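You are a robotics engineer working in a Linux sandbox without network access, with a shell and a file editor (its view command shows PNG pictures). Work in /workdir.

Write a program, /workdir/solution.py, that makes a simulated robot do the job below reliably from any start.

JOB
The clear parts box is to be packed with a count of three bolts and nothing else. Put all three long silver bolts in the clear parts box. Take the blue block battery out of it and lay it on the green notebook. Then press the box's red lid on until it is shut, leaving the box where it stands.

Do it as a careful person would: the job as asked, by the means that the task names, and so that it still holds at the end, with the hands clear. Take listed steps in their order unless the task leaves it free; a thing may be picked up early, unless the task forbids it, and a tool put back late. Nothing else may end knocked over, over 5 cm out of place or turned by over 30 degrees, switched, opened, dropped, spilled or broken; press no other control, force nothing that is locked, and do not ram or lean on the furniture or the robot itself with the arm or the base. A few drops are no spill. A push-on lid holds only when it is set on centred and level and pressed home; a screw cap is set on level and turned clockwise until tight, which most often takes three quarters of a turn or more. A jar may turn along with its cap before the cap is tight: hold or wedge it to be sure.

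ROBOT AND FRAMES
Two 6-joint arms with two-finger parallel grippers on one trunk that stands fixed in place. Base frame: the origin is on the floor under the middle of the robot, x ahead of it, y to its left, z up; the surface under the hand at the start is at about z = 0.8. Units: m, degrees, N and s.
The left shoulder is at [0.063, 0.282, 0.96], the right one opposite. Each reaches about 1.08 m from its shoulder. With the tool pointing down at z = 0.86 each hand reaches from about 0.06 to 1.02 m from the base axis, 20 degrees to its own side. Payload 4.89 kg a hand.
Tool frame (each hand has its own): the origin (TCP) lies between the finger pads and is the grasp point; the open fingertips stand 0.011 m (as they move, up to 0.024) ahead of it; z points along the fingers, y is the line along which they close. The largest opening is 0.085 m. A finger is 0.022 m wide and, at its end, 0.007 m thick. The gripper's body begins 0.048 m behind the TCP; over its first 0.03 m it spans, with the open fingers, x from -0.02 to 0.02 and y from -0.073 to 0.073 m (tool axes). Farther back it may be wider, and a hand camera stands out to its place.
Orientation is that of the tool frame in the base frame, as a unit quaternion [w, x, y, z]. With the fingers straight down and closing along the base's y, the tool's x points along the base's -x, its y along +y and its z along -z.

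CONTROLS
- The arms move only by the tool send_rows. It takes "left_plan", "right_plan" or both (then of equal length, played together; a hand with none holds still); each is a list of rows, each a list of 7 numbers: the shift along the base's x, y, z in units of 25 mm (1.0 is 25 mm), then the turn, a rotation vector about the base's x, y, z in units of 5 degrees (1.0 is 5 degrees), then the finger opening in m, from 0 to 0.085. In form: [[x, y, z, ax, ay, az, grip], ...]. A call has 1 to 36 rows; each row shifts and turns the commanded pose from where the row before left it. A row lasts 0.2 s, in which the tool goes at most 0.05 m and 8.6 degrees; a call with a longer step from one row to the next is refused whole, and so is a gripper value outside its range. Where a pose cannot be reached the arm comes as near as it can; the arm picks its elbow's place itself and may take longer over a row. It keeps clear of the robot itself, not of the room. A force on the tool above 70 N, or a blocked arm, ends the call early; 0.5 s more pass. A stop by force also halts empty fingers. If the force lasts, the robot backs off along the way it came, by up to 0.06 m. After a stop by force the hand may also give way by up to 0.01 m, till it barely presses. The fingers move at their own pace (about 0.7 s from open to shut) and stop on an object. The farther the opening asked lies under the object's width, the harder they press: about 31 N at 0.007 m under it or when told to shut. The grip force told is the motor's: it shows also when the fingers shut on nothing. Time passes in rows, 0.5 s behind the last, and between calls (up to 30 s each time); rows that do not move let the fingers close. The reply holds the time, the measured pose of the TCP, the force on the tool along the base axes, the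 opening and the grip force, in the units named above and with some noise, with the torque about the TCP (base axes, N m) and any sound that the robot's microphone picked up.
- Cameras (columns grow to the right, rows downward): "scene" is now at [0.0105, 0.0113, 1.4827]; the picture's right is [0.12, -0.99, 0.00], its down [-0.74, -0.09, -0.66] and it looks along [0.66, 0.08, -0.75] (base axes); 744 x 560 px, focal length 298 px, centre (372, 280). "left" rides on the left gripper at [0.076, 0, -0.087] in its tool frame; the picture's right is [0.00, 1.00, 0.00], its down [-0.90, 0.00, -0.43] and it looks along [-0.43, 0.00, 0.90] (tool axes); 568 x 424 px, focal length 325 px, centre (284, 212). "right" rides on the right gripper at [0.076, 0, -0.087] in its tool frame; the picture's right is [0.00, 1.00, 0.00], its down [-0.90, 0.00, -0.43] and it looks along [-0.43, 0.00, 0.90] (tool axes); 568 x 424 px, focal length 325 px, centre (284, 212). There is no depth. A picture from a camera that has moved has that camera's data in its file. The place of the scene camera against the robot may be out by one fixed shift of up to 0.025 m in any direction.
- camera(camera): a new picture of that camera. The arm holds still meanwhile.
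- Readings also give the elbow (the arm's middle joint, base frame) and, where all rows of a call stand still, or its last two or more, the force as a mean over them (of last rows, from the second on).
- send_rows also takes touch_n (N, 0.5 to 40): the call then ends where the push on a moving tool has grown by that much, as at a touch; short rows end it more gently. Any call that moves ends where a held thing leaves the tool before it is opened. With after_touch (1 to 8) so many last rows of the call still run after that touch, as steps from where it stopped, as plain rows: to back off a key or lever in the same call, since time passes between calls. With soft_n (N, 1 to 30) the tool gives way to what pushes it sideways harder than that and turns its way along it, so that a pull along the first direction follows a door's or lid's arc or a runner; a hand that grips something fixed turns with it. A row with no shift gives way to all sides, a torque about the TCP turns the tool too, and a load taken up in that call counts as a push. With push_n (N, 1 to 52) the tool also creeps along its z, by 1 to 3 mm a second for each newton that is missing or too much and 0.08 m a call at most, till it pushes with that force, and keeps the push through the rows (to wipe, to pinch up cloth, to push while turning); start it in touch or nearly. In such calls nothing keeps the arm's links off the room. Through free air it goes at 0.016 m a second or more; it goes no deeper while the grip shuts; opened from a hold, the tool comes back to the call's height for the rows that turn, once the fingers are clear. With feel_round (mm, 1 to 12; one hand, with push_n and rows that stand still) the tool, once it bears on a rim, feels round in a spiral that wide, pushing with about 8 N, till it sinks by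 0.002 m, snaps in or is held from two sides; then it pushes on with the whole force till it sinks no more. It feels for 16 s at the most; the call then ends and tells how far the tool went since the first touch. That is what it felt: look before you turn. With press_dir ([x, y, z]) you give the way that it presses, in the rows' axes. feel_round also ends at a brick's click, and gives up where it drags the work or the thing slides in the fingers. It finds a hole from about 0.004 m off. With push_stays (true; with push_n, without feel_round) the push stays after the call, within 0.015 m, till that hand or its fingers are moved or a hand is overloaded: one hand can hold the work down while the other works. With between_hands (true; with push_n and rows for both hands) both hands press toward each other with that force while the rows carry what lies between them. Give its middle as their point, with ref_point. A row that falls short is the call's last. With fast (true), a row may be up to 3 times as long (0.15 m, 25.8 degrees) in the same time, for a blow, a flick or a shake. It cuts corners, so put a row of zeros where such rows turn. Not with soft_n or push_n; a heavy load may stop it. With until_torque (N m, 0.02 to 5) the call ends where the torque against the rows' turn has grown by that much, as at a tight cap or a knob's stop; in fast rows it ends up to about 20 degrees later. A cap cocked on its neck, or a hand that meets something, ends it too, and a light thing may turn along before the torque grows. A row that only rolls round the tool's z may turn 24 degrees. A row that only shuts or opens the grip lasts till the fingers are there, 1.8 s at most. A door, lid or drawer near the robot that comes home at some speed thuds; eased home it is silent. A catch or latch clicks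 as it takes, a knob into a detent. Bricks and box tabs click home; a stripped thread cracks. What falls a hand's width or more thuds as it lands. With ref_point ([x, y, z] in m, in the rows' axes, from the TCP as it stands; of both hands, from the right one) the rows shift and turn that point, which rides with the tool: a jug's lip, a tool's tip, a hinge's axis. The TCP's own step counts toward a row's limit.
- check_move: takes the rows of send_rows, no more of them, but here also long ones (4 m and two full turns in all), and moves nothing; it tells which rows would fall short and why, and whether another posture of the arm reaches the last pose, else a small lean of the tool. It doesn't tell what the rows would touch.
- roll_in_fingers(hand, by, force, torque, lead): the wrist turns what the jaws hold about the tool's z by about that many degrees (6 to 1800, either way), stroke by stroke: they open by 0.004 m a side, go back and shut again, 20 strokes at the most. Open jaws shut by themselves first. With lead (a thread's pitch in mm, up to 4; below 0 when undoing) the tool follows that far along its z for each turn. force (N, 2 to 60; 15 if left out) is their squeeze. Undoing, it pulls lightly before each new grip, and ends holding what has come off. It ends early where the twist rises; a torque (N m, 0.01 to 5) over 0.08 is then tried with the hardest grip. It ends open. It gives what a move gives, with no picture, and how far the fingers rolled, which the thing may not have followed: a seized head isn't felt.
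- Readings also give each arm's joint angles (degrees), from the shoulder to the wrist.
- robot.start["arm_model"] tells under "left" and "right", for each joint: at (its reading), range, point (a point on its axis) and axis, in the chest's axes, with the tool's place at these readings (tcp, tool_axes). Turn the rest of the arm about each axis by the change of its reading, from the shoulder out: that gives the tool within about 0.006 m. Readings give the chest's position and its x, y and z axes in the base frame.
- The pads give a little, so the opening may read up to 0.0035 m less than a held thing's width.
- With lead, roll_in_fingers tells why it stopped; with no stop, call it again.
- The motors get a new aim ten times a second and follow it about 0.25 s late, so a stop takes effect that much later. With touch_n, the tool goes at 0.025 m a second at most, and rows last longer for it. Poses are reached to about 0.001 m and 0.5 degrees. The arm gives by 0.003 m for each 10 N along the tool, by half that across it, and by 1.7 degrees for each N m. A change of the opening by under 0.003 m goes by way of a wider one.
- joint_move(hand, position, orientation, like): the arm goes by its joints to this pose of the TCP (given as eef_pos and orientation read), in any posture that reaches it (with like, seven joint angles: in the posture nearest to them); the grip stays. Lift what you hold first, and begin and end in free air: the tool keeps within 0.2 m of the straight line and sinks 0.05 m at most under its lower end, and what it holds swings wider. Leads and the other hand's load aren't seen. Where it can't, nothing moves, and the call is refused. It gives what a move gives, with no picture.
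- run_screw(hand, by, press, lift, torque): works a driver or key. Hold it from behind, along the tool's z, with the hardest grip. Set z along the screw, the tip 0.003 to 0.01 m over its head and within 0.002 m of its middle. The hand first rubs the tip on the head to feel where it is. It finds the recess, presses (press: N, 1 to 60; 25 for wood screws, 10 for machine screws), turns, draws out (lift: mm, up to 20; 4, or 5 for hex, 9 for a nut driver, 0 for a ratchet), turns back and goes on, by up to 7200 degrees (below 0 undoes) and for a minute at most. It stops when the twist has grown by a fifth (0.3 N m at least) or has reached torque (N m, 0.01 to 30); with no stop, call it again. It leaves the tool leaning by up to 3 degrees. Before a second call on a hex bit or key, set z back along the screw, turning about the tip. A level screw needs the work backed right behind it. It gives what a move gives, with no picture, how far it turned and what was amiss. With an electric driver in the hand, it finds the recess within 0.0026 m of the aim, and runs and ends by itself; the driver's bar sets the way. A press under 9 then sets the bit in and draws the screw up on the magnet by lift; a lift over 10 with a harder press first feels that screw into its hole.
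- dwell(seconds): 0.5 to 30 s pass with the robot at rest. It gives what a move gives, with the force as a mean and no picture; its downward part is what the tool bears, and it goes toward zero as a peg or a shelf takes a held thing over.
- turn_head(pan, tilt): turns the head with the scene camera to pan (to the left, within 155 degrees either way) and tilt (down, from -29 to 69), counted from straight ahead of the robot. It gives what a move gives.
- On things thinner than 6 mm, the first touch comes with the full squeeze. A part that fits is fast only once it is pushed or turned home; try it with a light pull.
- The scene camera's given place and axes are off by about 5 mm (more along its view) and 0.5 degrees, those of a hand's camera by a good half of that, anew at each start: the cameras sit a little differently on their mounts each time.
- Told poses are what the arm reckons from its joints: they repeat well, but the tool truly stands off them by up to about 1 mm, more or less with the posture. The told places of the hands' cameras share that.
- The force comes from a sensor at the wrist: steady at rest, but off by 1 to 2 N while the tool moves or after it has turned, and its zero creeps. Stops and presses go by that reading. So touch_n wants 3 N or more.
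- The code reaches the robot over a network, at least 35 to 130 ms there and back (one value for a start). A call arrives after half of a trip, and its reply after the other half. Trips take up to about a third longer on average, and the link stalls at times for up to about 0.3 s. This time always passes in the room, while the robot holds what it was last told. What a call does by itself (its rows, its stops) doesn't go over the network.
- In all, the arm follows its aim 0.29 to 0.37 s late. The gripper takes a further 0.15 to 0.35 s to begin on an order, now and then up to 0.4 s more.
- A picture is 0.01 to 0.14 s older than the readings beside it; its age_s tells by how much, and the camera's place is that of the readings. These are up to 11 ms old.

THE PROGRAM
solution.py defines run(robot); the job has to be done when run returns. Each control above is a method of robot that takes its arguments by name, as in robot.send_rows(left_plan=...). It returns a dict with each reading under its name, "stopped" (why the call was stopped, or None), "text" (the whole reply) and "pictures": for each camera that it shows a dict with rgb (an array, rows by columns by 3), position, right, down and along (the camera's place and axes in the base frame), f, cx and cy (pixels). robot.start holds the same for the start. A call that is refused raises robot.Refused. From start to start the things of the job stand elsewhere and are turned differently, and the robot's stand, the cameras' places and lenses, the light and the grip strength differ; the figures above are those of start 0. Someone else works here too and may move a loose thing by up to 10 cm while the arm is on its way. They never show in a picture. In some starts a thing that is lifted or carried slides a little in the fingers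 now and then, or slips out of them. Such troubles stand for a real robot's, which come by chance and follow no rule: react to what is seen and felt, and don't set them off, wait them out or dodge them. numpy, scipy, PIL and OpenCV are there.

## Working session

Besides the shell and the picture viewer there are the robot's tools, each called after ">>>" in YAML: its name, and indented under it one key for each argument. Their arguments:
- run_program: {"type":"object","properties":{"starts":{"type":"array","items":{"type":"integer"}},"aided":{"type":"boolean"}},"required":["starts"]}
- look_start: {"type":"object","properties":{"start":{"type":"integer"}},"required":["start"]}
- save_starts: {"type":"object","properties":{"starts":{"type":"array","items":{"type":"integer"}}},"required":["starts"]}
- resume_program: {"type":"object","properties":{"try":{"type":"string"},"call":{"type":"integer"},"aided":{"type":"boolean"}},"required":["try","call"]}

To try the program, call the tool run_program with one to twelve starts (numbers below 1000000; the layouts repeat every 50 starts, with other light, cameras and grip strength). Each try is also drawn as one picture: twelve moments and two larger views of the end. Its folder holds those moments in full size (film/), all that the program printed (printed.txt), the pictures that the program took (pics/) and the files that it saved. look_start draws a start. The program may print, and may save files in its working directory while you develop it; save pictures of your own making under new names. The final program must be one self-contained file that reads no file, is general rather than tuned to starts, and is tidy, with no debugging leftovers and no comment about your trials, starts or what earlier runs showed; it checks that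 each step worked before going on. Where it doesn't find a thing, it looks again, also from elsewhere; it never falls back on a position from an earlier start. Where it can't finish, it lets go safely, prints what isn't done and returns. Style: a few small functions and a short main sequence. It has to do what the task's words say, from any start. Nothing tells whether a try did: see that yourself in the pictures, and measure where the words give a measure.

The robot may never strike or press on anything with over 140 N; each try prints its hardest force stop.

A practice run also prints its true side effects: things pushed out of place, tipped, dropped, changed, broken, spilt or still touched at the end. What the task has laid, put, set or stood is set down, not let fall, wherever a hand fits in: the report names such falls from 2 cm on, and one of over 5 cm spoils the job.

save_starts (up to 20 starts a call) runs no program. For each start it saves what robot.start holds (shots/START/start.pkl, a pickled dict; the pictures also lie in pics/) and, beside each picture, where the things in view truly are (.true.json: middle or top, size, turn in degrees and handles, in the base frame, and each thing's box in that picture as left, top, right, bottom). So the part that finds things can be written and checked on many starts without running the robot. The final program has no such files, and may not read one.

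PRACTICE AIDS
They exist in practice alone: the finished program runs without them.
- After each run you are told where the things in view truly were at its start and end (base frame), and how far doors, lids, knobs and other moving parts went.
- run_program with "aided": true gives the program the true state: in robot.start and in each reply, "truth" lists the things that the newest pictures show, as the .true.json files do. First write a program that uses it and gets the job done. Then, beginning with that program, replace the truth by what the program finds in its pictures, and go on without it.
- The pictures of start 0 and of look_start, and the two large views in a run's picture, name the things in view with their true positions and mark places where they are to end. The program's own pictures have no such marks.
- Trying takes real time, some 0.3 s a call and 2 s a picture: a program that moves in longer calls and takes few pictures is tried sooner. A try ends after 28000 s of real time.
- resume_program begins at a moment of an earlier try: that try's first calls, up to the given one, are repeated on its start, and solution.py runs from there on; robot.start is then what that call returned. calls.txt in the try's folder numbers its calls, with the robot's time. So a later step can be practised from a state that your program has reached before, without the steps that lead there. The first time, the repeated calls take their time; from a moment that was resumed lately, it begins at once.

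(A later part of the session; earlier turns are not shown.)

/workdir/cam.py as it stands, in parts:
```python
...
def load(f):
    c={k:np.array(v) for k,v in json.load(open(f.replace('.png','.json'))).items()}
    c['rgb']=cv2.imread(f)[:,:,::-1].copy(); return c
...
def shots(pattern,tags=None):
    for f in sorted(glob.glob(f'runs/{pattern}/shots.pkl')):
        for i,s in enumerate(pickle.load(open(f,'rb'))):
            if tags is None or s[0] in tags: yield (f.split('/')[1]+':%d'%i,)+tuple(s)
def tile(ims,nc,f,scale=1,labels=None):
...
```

```bash
cd /workdir && ls && cat motion.py && cat cam.py && cat lib0.py
```

```text
aided1.py
aided2.py
cam.py
e.py
lib0.py
mont.py
motion.py
pics
runs
shots
solution.py
start0
tr.py
import cv2
import numpy as np
from numpy.linalg import inv, norm
from scipy.spatial.transform import Rotation


def pose(xyz=(0, 0, 0), yaw=0, pitch=0, roll=0):
    frame = np.eye(4)
    frame[:3, :3] = Rotation.from_euler("ZYX", [yaw, pitch, roll], degrees=True).as_matrix()
    frame[:3, 3] = xyz
    return frame


def tool(xyz, heading=0, lean=0):
    return pose(xyz, heading, 180 - lean)


def raised(frame, by):
    return pose((0, 0, by)) @ frame


def heading_and_tilt(frame):
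    turn = Rotation.from_matrix(frame[:3, :3] * [-1, 1, -1])
    heading = (2 * np.degrees(np.arctan2(*turn.as_quat()[2:])) + 200) % 360 - 200
    return np.r_[heading, (turn * Rotation.from_euler("z", -heading, degrees=True)).as_rotvec(degrees=True)]


class Hand:
    def __init__(self, robot, side):
        self.robot, self.side, self.reply = robot, side, robot.start
        self.aim, self.opening, self.mount = self.measured(), 0.085, np.eye(4)

    def measured(self):
        frame = pose(self.reply[self.side + "_eef_pos"])
        frame[:3, :3] = Rotation.from_quat(np.roll(self.reply[self.side + "_orientation"], -1)).as_matrix()
        return frame

    def gap(self):
        return self.reply[self.side + "_finger_gap"]

    def rows(self, goals, step, turn_step):
        rows = []
        for a, b in zip([self.aim, *goals], goals):
            shift, first, last = b[:3, 3] - a[:3, 3], heading_and_tilt(a), heading_and_tilt(b)
            count = int(max(norm(shift) / step, norm(last - first) / turn_step)) + 1
            way = np.linspace(first, last, count + 1)
            turns = Rotation.from_rotvec(way[:, 1:], degrees=True) * Rotation.from_euler("z", way[:, :1], degrees=True)
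            rows += [np.r_[shift / count / 0.025, turn / 5, self.opening].tolist()
                     for turn in (turns[1:] * turns[:-1].inv()).as_rotvec(degrees=True)]
        return rows

    def reaches(self, *goals):
        try:
            return "short" not in self.robot.check_move(**{self.side + "_plan": self.rows(goals, 1, 60)})["text"]
        except self.robot.Refused:
            return False

    def move(self, *goals, opening=None, step=0.035, **options):
        self.opening = self.opening if opening is None else opening
        goals = goals or [self.aim]
        rows = self.rows(goals, step, min(7, 400 * step))
        for first in range(0, len(rows), 36):
            self.reply = self.robot.send_rows(**{self.side + "_plan": rows[first:first + 36]}, **options)
            if self.reply["stopped"]:
                self.aim = self.measured()
                return False
        self.aim = goals[-1]
        return True
import json,numpy as np,cv2
def load(f):
    c={k:np.array(v) for k,v in json.load(open(f.replace('.png','.json'))).items()}
    c['rgb']=cv2.imread(f)[:,:,::-1].copy(); return c
def ray(c,u,v): return c['along']+c['right']*(u-c['cx'])/c['f']+c['down']*(v-c['cy'])/c['f']
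def hit(c,u,v,n,d):
    r=ray(c,u,v); n=np.array(n); return c['position']+r*(d-n@c['position'])/(n@r)
def proj(c,P):
    d=np.asarray(P)-c['position']; z=d@c['along']
    return np.stack([c['cx']+c['f']*(d@c['right'])/z,c['cy']+c['f']*(d@c['down'])/z],-1)
def ortho(c,o,ex,ey,w,h,res=0.0002):
    X,Y=np.meshgrid((np.arange(int(w/res))-int(w/res)/2)*res,(np.arange(int(h/res))-int(h/res)/2)*res)
    P=np.array(o)+X[...,None]*np.array(ex)+Y[...,None]*np.array(ey)
    uv=proj(c,P).astype(np.float32)
    return cv2.remap(c['rgb'],uv[...,0],uv[...,1],cv2.INTER_CUBIC)
def grid(im,res=0.0002,step=0.01):
    im=im.copy(); h,w=im.shape[:2]; s=int(round(step/res))
    for k in range(-30,31):
        x=w//2+k*s; y=h//2+k*s
        if 0<=x<w: im[::4,x]=(0,255,255); cv2.putText(im,str(int(k*step*1000)),(x+1,10),0,0.33,(255,255,0))
        if 0<=y<h: im[y,::4]=(0,255,255); cv2.putText(im,str(int(k*step*1000)),(1,y-1),0,0.33,(255,255,0))
    return im
def save(f,im): cv2.imwrite(f,im[:,:,::-1] if im.ndim==3 else im)
import pickle,glob
def shots(pattern,tags=None):
    for f in sorted(glob.glob(f'runs/{pattern}/shots.pkl')):
        for i,s in enumerate(pickle.load(open(f,'rb'))):
            if tags is None or s[0] in tags: yield (f.split('/')[1]+':%d'%i,)+tuple(s)
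def tile(ims,nc,f,scale=1,labels=None):
    ims=[cv2.resize(i if i.ndim==3 else np.dstack([i]*3),None,fx=scale,fy=scale,interpolation=cv2.INTER_AREA if scale<1 else cv2.INTER_CUBIC) for i in ims]
    h=max(i.shape[0] for i in ims); w=max(i.shape[1] for i in ims)
    W=np.zeros((h*((len(ims)+nc-1)//nc),w*nc,3),np.uint8)
    for k,i in enumerate(ims):
        i=np.ascontiguousarray(i)
        if labels: cv2.putText(i,labels[k],(2,12),0,0.42,(0,0,0),3); cv2.putText(i,labels[k],(2,12),0,0.42,(255,255,0))
        W[h*(k//nc):h*(k//nc)+i.shape[0],w*(k%nc):w*(k%nc)+i.shape[1]]=i
    save(f,W)
import numpy as np, cv2, pickle
from scipy.spatial.transform import Rotation as Rot
def quat(q): return Rot.from_quat([q[1],q[2],q[3],q[0]])
def down(yaw, lean=0.0):
    """tool down, camera on the side opposite to heading yaw; lean tips the fingers toward the heading"""
    return Rot.from_euler('z',yaw,degrees=True)*Rot.from_euler('y',180-lean,degrees=True)
class Arm:
    verbose=True
    def __init__(s,robot,side):
        s.r=robot; s.side=side; s.last=robot.start; s.grip=min(0.085,robot.start[side+'_finger_gap']); s.sync(robot.start)
    def sync(s,o):
        s.last=o; s.p=np.array(o[s.side+'_eef_pos']); s.R=quat(o[s.side+'_orientation'])
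    def rows(s,p=None,R=None,grip=None,step=0.04,n=None):
        p=s.p if p is None else np.array(p,float); R=s.R if R is None else R
        if grip is not None: s.grip=grip
        d=p-s.p; w=np.degrees((R*s.R.inv()).as_rotvec())
        n=n or max(1,int(np.ceil(max(np.linalg.norm(d)/step,np.linalg.norm(w)/8))))
        return [list(map(float,[*(d/n/0.025),*(w/n/5),s.grip]))]*n,p,R
    def go(s,p=None,R=None,grip=None,step=0.04,hold=0,**kw):
        rows,p,R=s.rows(p,R,grip,step)
        rows=rows+[[0]*6+[s.grip]]*hold
        for i in range(0,len(rows),36):
            o=s.r.send_rows(**{s.side+'_plan':rows[i:i+36]},**kw)
            if o['stopped']: break
        s.sync(o)
        e=np.linalg.norm(s.p-p); a=np.degrees((R*s.R.inv()).magnitude())
        extra={k:v for k,v in o.items() if not k.startswith(('left','right','stopped','text','pictures','truth','chest','head','clock'))}
        stp=o['stopped'] or ''
        if s.verbose: log(np.round(s.p,4),'F',o[s.side+'_force'],'T',o[s.side+'_wrist_torque'],'gap',o[s.side+'_finger_gap'],'TOUCH' if 'as was asked' in stp else stp[:70],extra or '')
        return o
def thing(o,name): return [t for t in o['truth'] if t['name']==name]

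def log(*a):
    print(*a,file=open('log.txt','a'))
def hd(a): return np.array([np.cos(np.radians(a)),np.sin(np.radians(a)),0])
ez=np.array([0,0,1.])
def at(p,z): return np.array([p[0],p[1],z])
def near(a,ref,per=180): return (a-ref+per/2)%per-per/2+ref
```

```bash
cd /workdir && cat aided2.py && cat e.py && cat tr.py && ls runs runs/011_start3
```

```text
def run(robot):
    st=robot.start
    L=Arm(robot,'left'); R=Arm(robot,'right')
    seen=[]; shots=[]; rel={}
    def see(name,tag='',c='left'):
        o=robot.camera(camera=c)
        if tag: shots.append((tag,o['pictures'][c],o['truth'],L.p.copy(),L.R.as_matrix(),L.last['left_finger_gap']))
        for t in o['truth']:
            if 'yaw' not in t: continue
            if not any(n==t['name'] and np.linalg.norm(np.array(t['centre'])-p)<0.004 for n,p in seen):
                if any(n==t['name'] for n,p in seen) and L.last['clock']>1: log('MOVED' if t['centre'][2]<0.84 else '   T',t['name'],t['centre'],t['yaw'],t['tilt'],tag,L.last['clock'])
                seen.append((t['name'],np.array(t['centre'])))
        return thing(o,name)
    def held(name,tag):
        ts=see(name,tag)
        if not ts: log('HELD',tag,'unseen',L.last['left_finger_gap']); return
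        t=min(ts,key=lambda t:np.linalg.norm(t['centre']-L.p))
        log('HELD',tag,np.round(L.R.inv().apply(t['centre']-L.p)*1000),t['yaw'],t['tilt'],L.last['left_finger_gap'])
    try:
        see('lid',c='scene'); see('lid',c='right')
        R.go([0.35,-0.55,1.1])
        box=thing(st,'clear parts box')[0]; nb=thing(st,'notebook')[0]
        def viewbox(box,tag):
            Rv=down(-25,12); cam=at(box['centre'],0.86)-Rv.apply([-0.33,0,0.94])*0.22
            L.go(cam-Rv.apply([0.076,0,-0.087]),Rv,grip=0.085); return see('clear parts box',tag)[0]
        box=viewbox(box,'box0')
        k=0
        for n in range(6):
            L.go(at(nb['centre'],0.97),down(0),grip=0.085)
            bs=[b for b in see('long bolt','nb') if np.linalg.norm(np.array(b['centre'][:2])-box['centre'][:2])>0.07]
            if not bs: break
            b=bs[0]; yaw=near(b['yaw'],-20)
            L.go(at(b['centre'],0.88),down(yaw),grip=0.06)
            b=min(see('long bolt','bolt'),key=lambda t:np.linalg.norm(t['centre']-L.p)); yaw=near(b['yaw'],yaw)
            L.go(at(b['centre'],0.85),down(yaw),grip=0.02); see('x','boltlow')
            L.go(at(b['centre'],0.82),touch_n=3,step=0.002)
            L.go(grip=0); held('long bolt','b0')
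            L.go(at(L.p,0.90)); held('long bolt','b1')
            if L.last['left_finger_gap']<0.001: log('LOST'); continue
            by=near(box['yaw'],45); p=box['centre']+hd(by)*(0.03-0.009*min(k,2))
            Rb=down(by-90,20); tip=Rb.apply([0,0,0.021])
            L.go(at(p,0.885)-tip,Rb); held('long bolt','b2')
            if L.last['left_finger_gap']<0.001: log('LOST'); continue
            box=see('clear parts box')[0]
            by=near(box['yaw'],45); p=box['centre']+hd(by)*(0.03-0.009*min(k,2))+hd(by-90)*0.005
            L.go(at(p,0.885)-tip,Rb)
            L.go(at(p,0.816)-tip,touch_n=3,step=0.005); held('long bolt','b3')
            L.go(grip=0.012)
            L.go(at(p,0.89)-tip); k+=1
            box=viewbox(box,'box')
        b=see('block battery')[0]; by=near(b['yaw'],45)
        Rb=down(by-90,28); tip=Rb.apply([0,0,0.022])
        p=at(b['centre'],0.835)-hd(by-90)*0.003-tip
        L.go(p+ez*0.05,Rb,grip=0.042); see('x','bat')
        L.go(p,touch_n=3,step=0.005)
        L.go(grip=0); held('block battery','c0')
        L.go(p+ez*0.07); held('block battery','c1')
        L.go(at(nb['centre'],0.91),down(30,0)); held('block battery','c2')
        L.go(at(nb['centre'],0.86),down(100,-62)); held('block battery','c3')
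        L.go(at(nb['centre'],0.83),touch_n=3,step=0.003)
        L.go(grip=0.045)
        L.go(L.p+ez*0.08)
        L.go(at(nb['centre'],0.97),down(45),grip=0.085); see('x','nbbat')
        box=viewbox(box,'boxempty')
        by=near(box['yaw'],45); p=box['centre']-hd(by)*0.095
        L.go(at(p,0.93)-hd(-20)*0.02,down(by)); see('x','boxend')
        lid=thing(st,'lid')[0]
        L.go(at(lid['centre'],0.95),down(-45)); lid=see('lid','lid')[0]
        L.go(at(lid['centre'],0.93),down(45),grip=0.07)
        lid=see('lid','lid')[0]; ly=near(lid['yaw'],45)
        p=lid['centre']-hd(ly)*0.094
        L.go(at(p,0.89),down(ly)); lid=see('lid','lidend')[0]; ly=near(lid['yaw'],45); p=lid['centre']-hd(ly)*0.094
        L.go(at(p,0.86),down(ly))
        L.go(at(p,0.826),touch_n=3,step=0.005)
        L.go(grip=0.056);L.go(grip=0); held('lid','l0')
        L.go(at(p,0.90),step=0.02); held('lid','l1')
        by=near(box['yaw'],45); p=box['centre']-hd(by)*0.0952
        L.go(at(p,0.895),down(by),step=0.03); held('lid','l2'); L.go(at(p,0.89),down(by))
        L.go(at(p,0.868),touch_n=4,step=0.0015); held('lid','l3')
        L.go(grip=0.065)
        L.go(L.p-hd(by)*0.02+ez*0.03); box=viewbox(box,'lidon')
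        Rb=down(by-90,20); tip=Rb.apply([0.011,0,0.024])
        L.go(at(box['centre'],0.88)-tip,Rb,grip=0)
        L.go(at(box['centre'],0.85)-tip,touch_n=35,step=0.002)
        L.go(at(box['centre'],0.9)-tip); viewbox(box,'lidshut'); log('END',see('lid')[0]['centre'],see('lid')[0]['tilt'])
    finally:
        pickle.dump(shots,open('shots.pkl','wb'))
def run(robot):
    np.set_printoptions(suppress=True,precision=2)
    L=Hand(robot,'left')
    def go(*g,**k):
        ok=L.move(*g,**k); m=L.measured(); print(ok,(m-L.aim)[:3,3]*1000,heading_and_tilt(m)-heading_and_tilt(L.aim),k)
    a=tool([0.6,0.2,1.0])
    go(a); go(a); go(raised(a,-0.02),step=0.001); go(a); go(raised(a,-0.02),step=0.001,touch_n=4); go(a);go(raised(a,-0.02),step=0.0013,touch_n=4); go(a,step=0.005)
    go(opening=0); go(opening=0.085)
    for k in range(2):
        go(tool([0.7,0.1,1.0],135,-15)); go(tool([0.6,0.0,0.95],-135,-15)); go(a)
    print(L.reaches(tool([1.3,0,1]))); go(a)
    print(L.reaches(tool([.7,0,1]))); go(a)
    go(tool([0.905,0.09,0.9],-135)); go(a)
import json,pickle,glob,sys,numpy as np
def truth(s):
    T={}
    for c in ('scene','left','right'):
        for t in json.load(open(f'shots/{s}/pics/000_{c}.true.json'))['things']:
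            T[(t['name'],tuple(t['centre']))]=t
    return list(T.values())
if __name__=='__main__':
  names=set()
  for s in range(int(sys.argv[1]),int(sys.argv[2])):
    st=pickle.load(open(f'shots/{s}/start.pkl','rb'))
    print('==',s,st['left_eef_pos'],st['right_eef_pos'],st['chest position'],st['head pan, tilt'],st['pictures']['scene']['f'],st['pictures']['left']['f'])
    for t in sorted(truth(s),key=lambda t:t['name']):
        names.add(t['name'])
        if t['name'] in('long bolt','clear parts box','block battery','notebook','lid'): print('  ',t['name'],t['centre'],t['size'],t['yaw'],t['tilt'],t['foot_top_z'])
  print(names)
runs:
002_start0
003_start0
004_start0
005_start0
006_start0
007_start0
008_start0
009_start1
009_start2
009_start3
009_start4
009_start5
009_start6
009_start7
009_start8
010_start3
010_start4
010_start5
010_start6
011_start3

runs/011_start3:
calls.txt
film
film.png
pics
printed.txt
solution.py
```

View /workdir/start0/pics/000_scene.png

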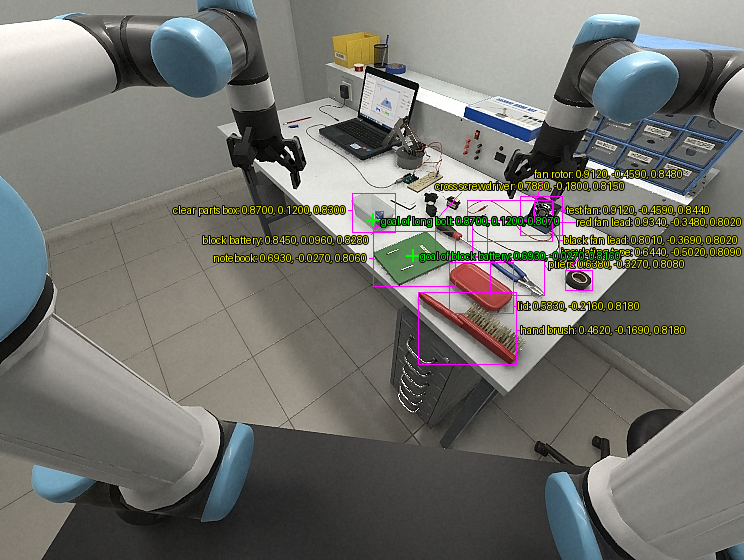

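```bash
cd /workdir && python3 tr.py 0 20 | grep -v "long bolt" | cut -c1-140 | head -110 | awk '{print}' | grep -E "==|clear|notebook|lid" | cut -c1-100 | head -90; cat > v1.py <<'E'
from cam import *
ims=[]
for s in range(20):
    st=pickle.load(open(f'shots/{s}/start.pkl','rb'))
    c={k:np.array(v) for k,v in st['pictures']['scene'].items()}
    ims.append(c['rgb'][150:370,300:580])
tile(ims,5,'pics/a.png',1.2,[str(i) for i in range(20)])
E
python3 v1.py
```

```text
== 0 [0.5603, 0.296, 1.1194] [0.6288, -0.267, 1.085] [0.0, 0.0001, 0.96] [6.7, 48.6] 298.0 324.8
   clear parts box [0.87, 0.12, 0.83] [0.162, 0.09, 0.061] -135.0 0 [0.8, 0.861]
   lid [0.583, -0.216, 0.818] [0.17, 0.098, 0.017] -135.0 0 [0.81, 0.827]
   notebook [0.693, -0.027, 0.806] [0.155, 0.21, 0.013] -143.0 0 [0.8, 0.813]
== 1 [0.627, 0.3801, 1.1218] [0.5973, -0.2151, 1.1063] [0.0, -0.0, 0.9601] [-2.6, 47.8] 332.2 324.8
   clear parts box [0.905, 0.156, 0.83] [0.162, 0.09, 0.061] -135.0 0 [0.8, 0.861]
   lid [0.619, -0.18, 0.818] [0.17, 0.098, 0.017] -135.0 0 [0.81, 0.827]
   notebook [0.711, 0.042, 0.806] [0.155, 0.21, 0.013] 130.0 0 [0.8, 0.813]
== 2 [0.6214, 0.3848, 1.1228] [0.547, -0.2355, 1.0928] [-0.0001, -0.0001, 0.9597] [-8.6, 29.6] 294.3
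   clear parts box [0.976, 0.156, 0.83] [0.162, 0.09, 0.061] -135.0 0 [0.8, 0.861]
   lid [0.689, -0.18, 0.818] [0.17, 0.098, 0.017] -135.0 0 [0.81, 0.827]
   notebook [0.752, 0.016, 0.806] [0.155, 0.21, 0.013] -136.0 0 [0.8, 0.813]
== 3 [0.6125, 0.3528, 1.0864] [0.5266, -0.1925, 1.1739] [-0.0002, -0.0001, 0.9599] [2.6, 32.4] 308.7
   clear parts box [0.976, 0.156, 0.83] [0.162, 0.09, 0.061] -135.0 0 [0.8, 0.861]
   lid [0.689, -0.18, 0.818] [0.17, 0.098, 0.017] -135.0 0 [0.81, 0.827]
   notebook [0.777, -0.006, 0.806] [0.155, 0.21, 0.013] -134.0 0 [0.8, 0.813]
== 4 [0.6093, 0.2524, 1.1476] [0.555, -0.2529, 1.1585] [0.0001, -0.0001, 0.96] [-0.5, 44.5] 361.9 32
   clear parts box [0.94, 0.12, 0.83] [0.162, 0.09, 0.061] -135.0 0 [0.8, 0.861]
   lid [0.654, -0.216, 0.818] [0.17, 0.098, 0.017] -135.0 0 [0.81, 0.827]
   notebook [0.754, -0.007, 0.806] [0.155, 0.21, 0.013] -39.0 0 [0.8, 0.813]
== 5 [0.5079, 0.2373, 1.1803] [0.5244, -0.1965, 1.1788] [0.0001, 0.0001, 0.96] [2.7, 45.7] 359.0 324
   clear parts box [0.87, 0.12, 0.83] [0.162, 0.09, 0.061] -135.0 0 [0.8, 0.861]
   lid [0.583, -0.216, 0.818] [0.17, 0.098, 0.017] -135.0 0 [0.81, 0.827]
   notebook [0.652, 0.0, 0.806] [0.155, 0.21, 0.013] -127.0 0 [0.8, 0.813]
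== 6 [0.585, 0.2676, 1.1299] [0.5323, -0.1754, 1.1299] [0.0001, 0.0, 0.9598] [-13.2, 39.2] 292.0 324
   clear parts box [0.905, 0.156, 0.83] [0.162, 0.09, 0.061] -135.0 0 [0.8, 0.861]
   lid [0.619, -0.18, 0.818] [0.17, 0.098, 0.017] -135.0 0 [0.81, 0.827]
   notebook [0.728, 0.033, 0.806] [0.155, 0.21, 0.013] 65.0 0 [0.8, 0.813]
== 7 [0.5259, 0.3065, 1.1499] [0.5487, -0.2257, 1.1247] [-0.0001, -0.0001, 0.9601] [1.1, 34.9] 291.2
   clear parts box [0.905, 0.156, 0.83] [0.162, 0.09, 0.061] -135.0 0 [0.8, 0.861]
   lid [0.619, -0.18, 0.818] [0.17, 0.098, 0.017] -135.0 0 [0.81, 0.827]
   notebook [0.737, 0.034, 0.806] [0.155, 0.21, 0.013] -129.0 0 [0.8, 0.813]
== 8 [0.5322, 0.3362, 1.1519] [0.5344, -0.1693, 1.1409] [-0.0, 0.0002, 0.9601] [-1.7, 37.9] 337.9 32
   clear parts box [0.87, 0.191, 0.83] [0.162, 0.09, 0.061] -135.0 0 [0.8, 0.861]
   lid [0.583, -0.145, 0.818] [0.17, 0.098, 0.017] -135.0 0 [0.81, 0.827]
   notebook [0.668, 0.091, 0.806] [0.155, 0.21, 0.013] 49.0 0 [0.8, 0.813]
== 9 [0.5078, 0.238, 1.1624] [0.5319, -0.1761, 1.0963] [0.0, 0.0, 0.9599] [-16.0, 49.5] 342.1 324.8
   clear parts box [0.87, 0.12, 0.83] [0.162, 0.09, 0.061] -135.0 0 [0.8, 0.861]
   lid [0.583, -0.216, 0.818] [0.17, 0.098, 0.017] -135.0 0 [0.81, 0.827]
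   notebook [0.674, 0.015, 0.806] [0.155, 0.21, 0.013] -57.0 0 [0.8, 0.813]
== 10 [0.5848, 0.3148, 1.1146] [0.5426, -0.1395, 1.1528] [0.0001, 0.0, 0.96] [-11.8, 38.6] 300.7 324
   clear parts box [0.905, 0.156, 0.83] [0.162, 0.09, 0.061] -135.0 0 [0.8, 0.861]
   lid [0.619, -0.18, 0.818] [0.17, 0.098, 0.017] -135.0 0 [0.81, 0.827]
   notebook [0.736, 0.033, 0.806] [0.155, 0.21, 0.013] -48.0 0 [0.8, 0.813]
== 11 [0.5937, 0.2319, 1.1487] [0.6112, -0.2567, 1.1418] [-0.0, -0.0, 0.9601] [-2.9, 48.9] 320.4 324
   clear parts box [0.87, 0.12, 0.83] [0.162, 0.09, 0.061] -135.0 0 [0.8, 0.861]
   lid [0.583, -0.216, 0.818] [0.17, 0.098, 0.017] -135.0 0 [0.81, 0.827]
   notebook [0.676, -0.001, 0.806] [0.155, 0.21, 0.013] 56.0 0 [0.8, 0.813]
== 12 [0.5063, 0.2407, 1.1018] [0.4965, -0.2595, 1.1508] [0.0, -0.0001, 0.96] [6.4, 43.8] 319.8 324.
   clear parts box [0.94, 0.12, 0.83] [0.162, 0.09, 0.061] -135.0 0 [0.8, 0.861]
   lid [0.654, -0.216, 0.818] [0.17, 0.098, 0.017] -135.0 0 [0.81, 0.827]
   notebook [0.763, -0.016, 0.806] [0.155, 0.21, 0.013] -50.0 0 [0.8, 0.813]
== 13 [0.5287, 0.1844, 1.0995] [0.6396, -0.3179, 1.0788] [-0.0001, -0.0001, 0.9599] [11.6, 35.8] 301
   clear parts box [0.87, 0.12, 0.83] [0.162, 0.09, 0.061] -135.0 0 [0.8, 0.861]
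   lid [0.583, -0.216, 0.818] [0.17, 0.098, 0.017] -135.0 0 [0.81, 0.827]
   notebook [0.713, -0.031, 0.806] [0.155, 0.21, 0.013] 44.0 0 [0.8, 0.813]
== 14 [0.5174, 0.2148, 1.0852] [0.525, -0.1967, 1.1693] [-0.0, 0.0, 0.9599] [-1.1, 47.6] 290.6 324.8
   clear parts box [0.905, 0.156, 0.83] [0.162, 0.09, 0.061] -135.0 0 [0.8, 0.861]
   lid [0.619, -0.18, 0.818] [0.17, 0.098, 0.017] -135.0 0 [0.81, 0.827]
   notebook [0.69, 0.013, 0.806] [0.155, 0.21, 0.013] 45.0 0 [0.8, 0.813]
== 15 [0.5702, 0.4014, 1.1578] [0.5468, -0.1213, 1.1182] [0.0001, -0.0001, 0.9599] [-14.6, 46.5] 320
   clear parts box [0.94, 0.191, 0.83] [0.162, 0.09, 0.061] -135.0 0 [0.8, 0.861]
   lid [0.654, -0.145, 0.818] [0.17, 0.098, 0.017] -135.0 0 [0.81, 0.827]
   notebook [0.75, 0.08, 0.806] [0.155, 0.21, 0.013] 54.0 0 [0.8, 0.813]
== 16 [0.5151, 0.221, 1.1615] [0.6275, -0.2923, 1.1287] [0.0001, -0.0, 0.9601] [-13.5, 38.1] 337.7 3
   clear parts box [0.905, 0.156, 0.83] [0.162, 0.09, 0.061] -135.0 0 [0.8, 0.861]
   lid [0.619, -0.18, 0.818] [0.17, 0.098, 0.017] -135.0 0 [0.81, 0.827]
   notebook [0.743, -0.021, 0.806] [0.155, 0.21, 0.013] -136.0 0 [0.8, 0.813]
== 17 [0.4948, 0.2627, 1.165] [0.4654, -0.0923, 1.1792] [0.0002, 0.0001, 0.96] [3.8, 40.9] 315.1 324
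   clear parts box [0.905, 0.226, 0.83] [0.162, 0.09, 0.061] -135.0 0 [0.8, 0.861]
   lid [0.619, -0.11, 0.818] [0.17, 0.098, 0.017] -135.0 0 [0.81, 0.827]
   notebook [0.7, 0.103, 0.806] [0.155, 0.21, 0.013] 58.0 0 [0.8, 0.813]
== 18 [0.6082, 0.4623, 1.1123] [0.5517, -0.0968, 1.0948] [0.0001, 0.0002, 0.9601] [-10.4, 35.8] 359.
   clear parts box [0.905, 0.226, 0.83] [0.162, 0.09, 0.061] -135.0 0 [0.8, 0.861]
   lid [0.619, -0.109, 0.818] [0.17, 0.098, 0.017] -135.0 0 [0.81, 0.827]
   notebook [0.742, 0.103, 0.806] [0.155, 0.21, 0.013] -133.0 0 [0.8, 0.813]
== 19 [0.5475, 0.2536, 1.148] [0.6009, -0.2764, 1.1242] [0.0, 0.0, 0.9601] [-1.1, 32.2] 300.6 324.8
   clear parts box [0.905, 0.156, 0.83] [0.162, 0.09, 0.061] -135.0 0 [0.8, 0.861]
   lid [0.619, -0.18, 0.818] [0.17, 0.098, 0.017] -135.0 0 [0.81, 0.827]
   notebook [0.745, 0.004, 0.806] [0.155, 0.21, 0.013] 65.0 0 [0.8, 0.813]
```

View /workdir/pics/a.png

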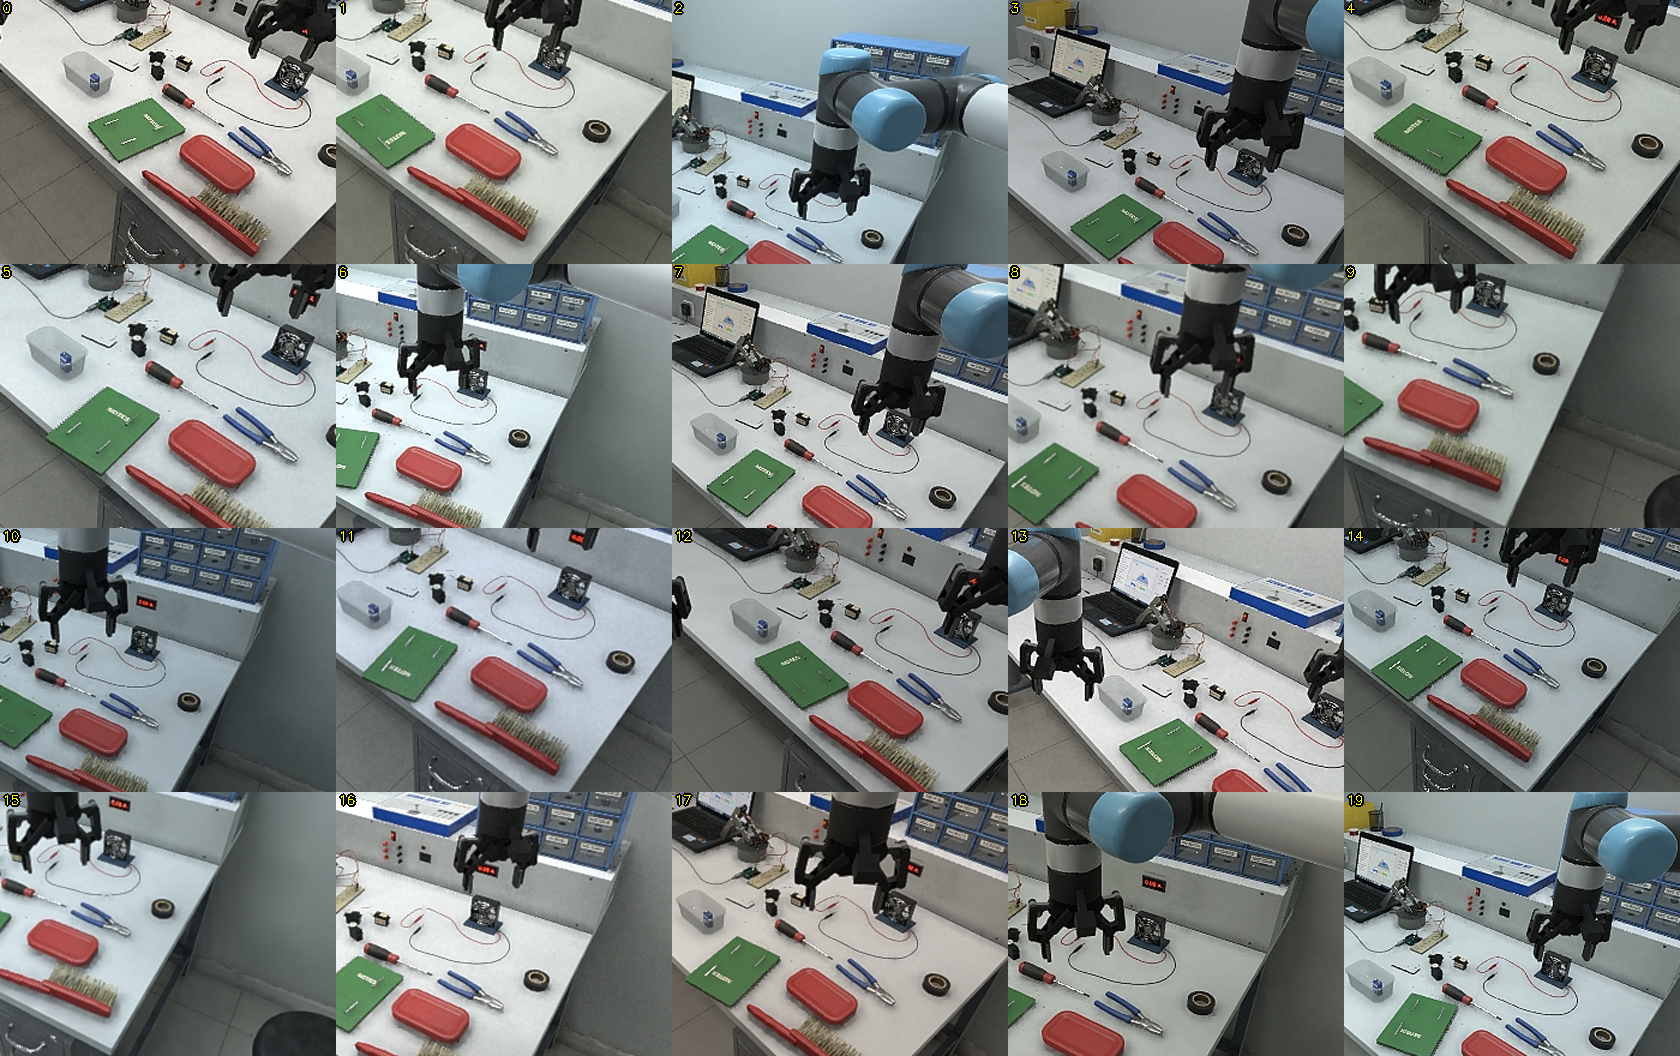

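```bash
cd /workdir && cat > v1.py <<'E'
from cam import *
S=list(shots('010_start4'))
print([(s[0],s[1]) for s in S])
tile([s[2]['rgb'] for s in S][:20],5,'pics/a.png',0.62,[s[0][4:]+s[1] for s in S])
E
python3 v1.py
```

```text
[('010_start4:0', 'lid'), ('010_start4:1', 'lid'), ('010_start4:2', 'lid'), ('010_start4:3', 'nb'), ('010_start4:4', 'box'), ('010_start4:5', 'box'), ('010_start4:6', 'box'), ('010_start4:7', 'bat'), ('010_start4:8', 'bat'), ('010_start4:9', 'bolt'), ('010_start4:10', 'boltlow'), ('010_start4:11', 'boltlow'), ('010_start4:12', 'tbolt'), ('010_start4:13', 'tbolt'), ('010_start4:14', 'bolt'), ('010_start4:15', 'boltlow'), ('010_start4:16', 'boltlow'), ('010_start4:17', 'tbolt'), ('010_start4:18', 'tbolt'), ('010_start4:19', 'bolt'), ('010_start4:20', 'boltlow'), ('010_start4:21', 'boltlow'), ('010_start4:22', 'tbolt'), ('010_start4:23', 'tbolt'), ('010_start4:24', 'lid'), ('010_start4:25', 'lidpre'), ('010_start4:26', 'lidpre'), ('010_start4:27', 'lidpre'), ('010_start4:28', 'lidheld'), ('010_start4:29', 'lidheld'), ('010_start4:30', 'lidheld'), ('010_start4:31', 'lidheld')]
```

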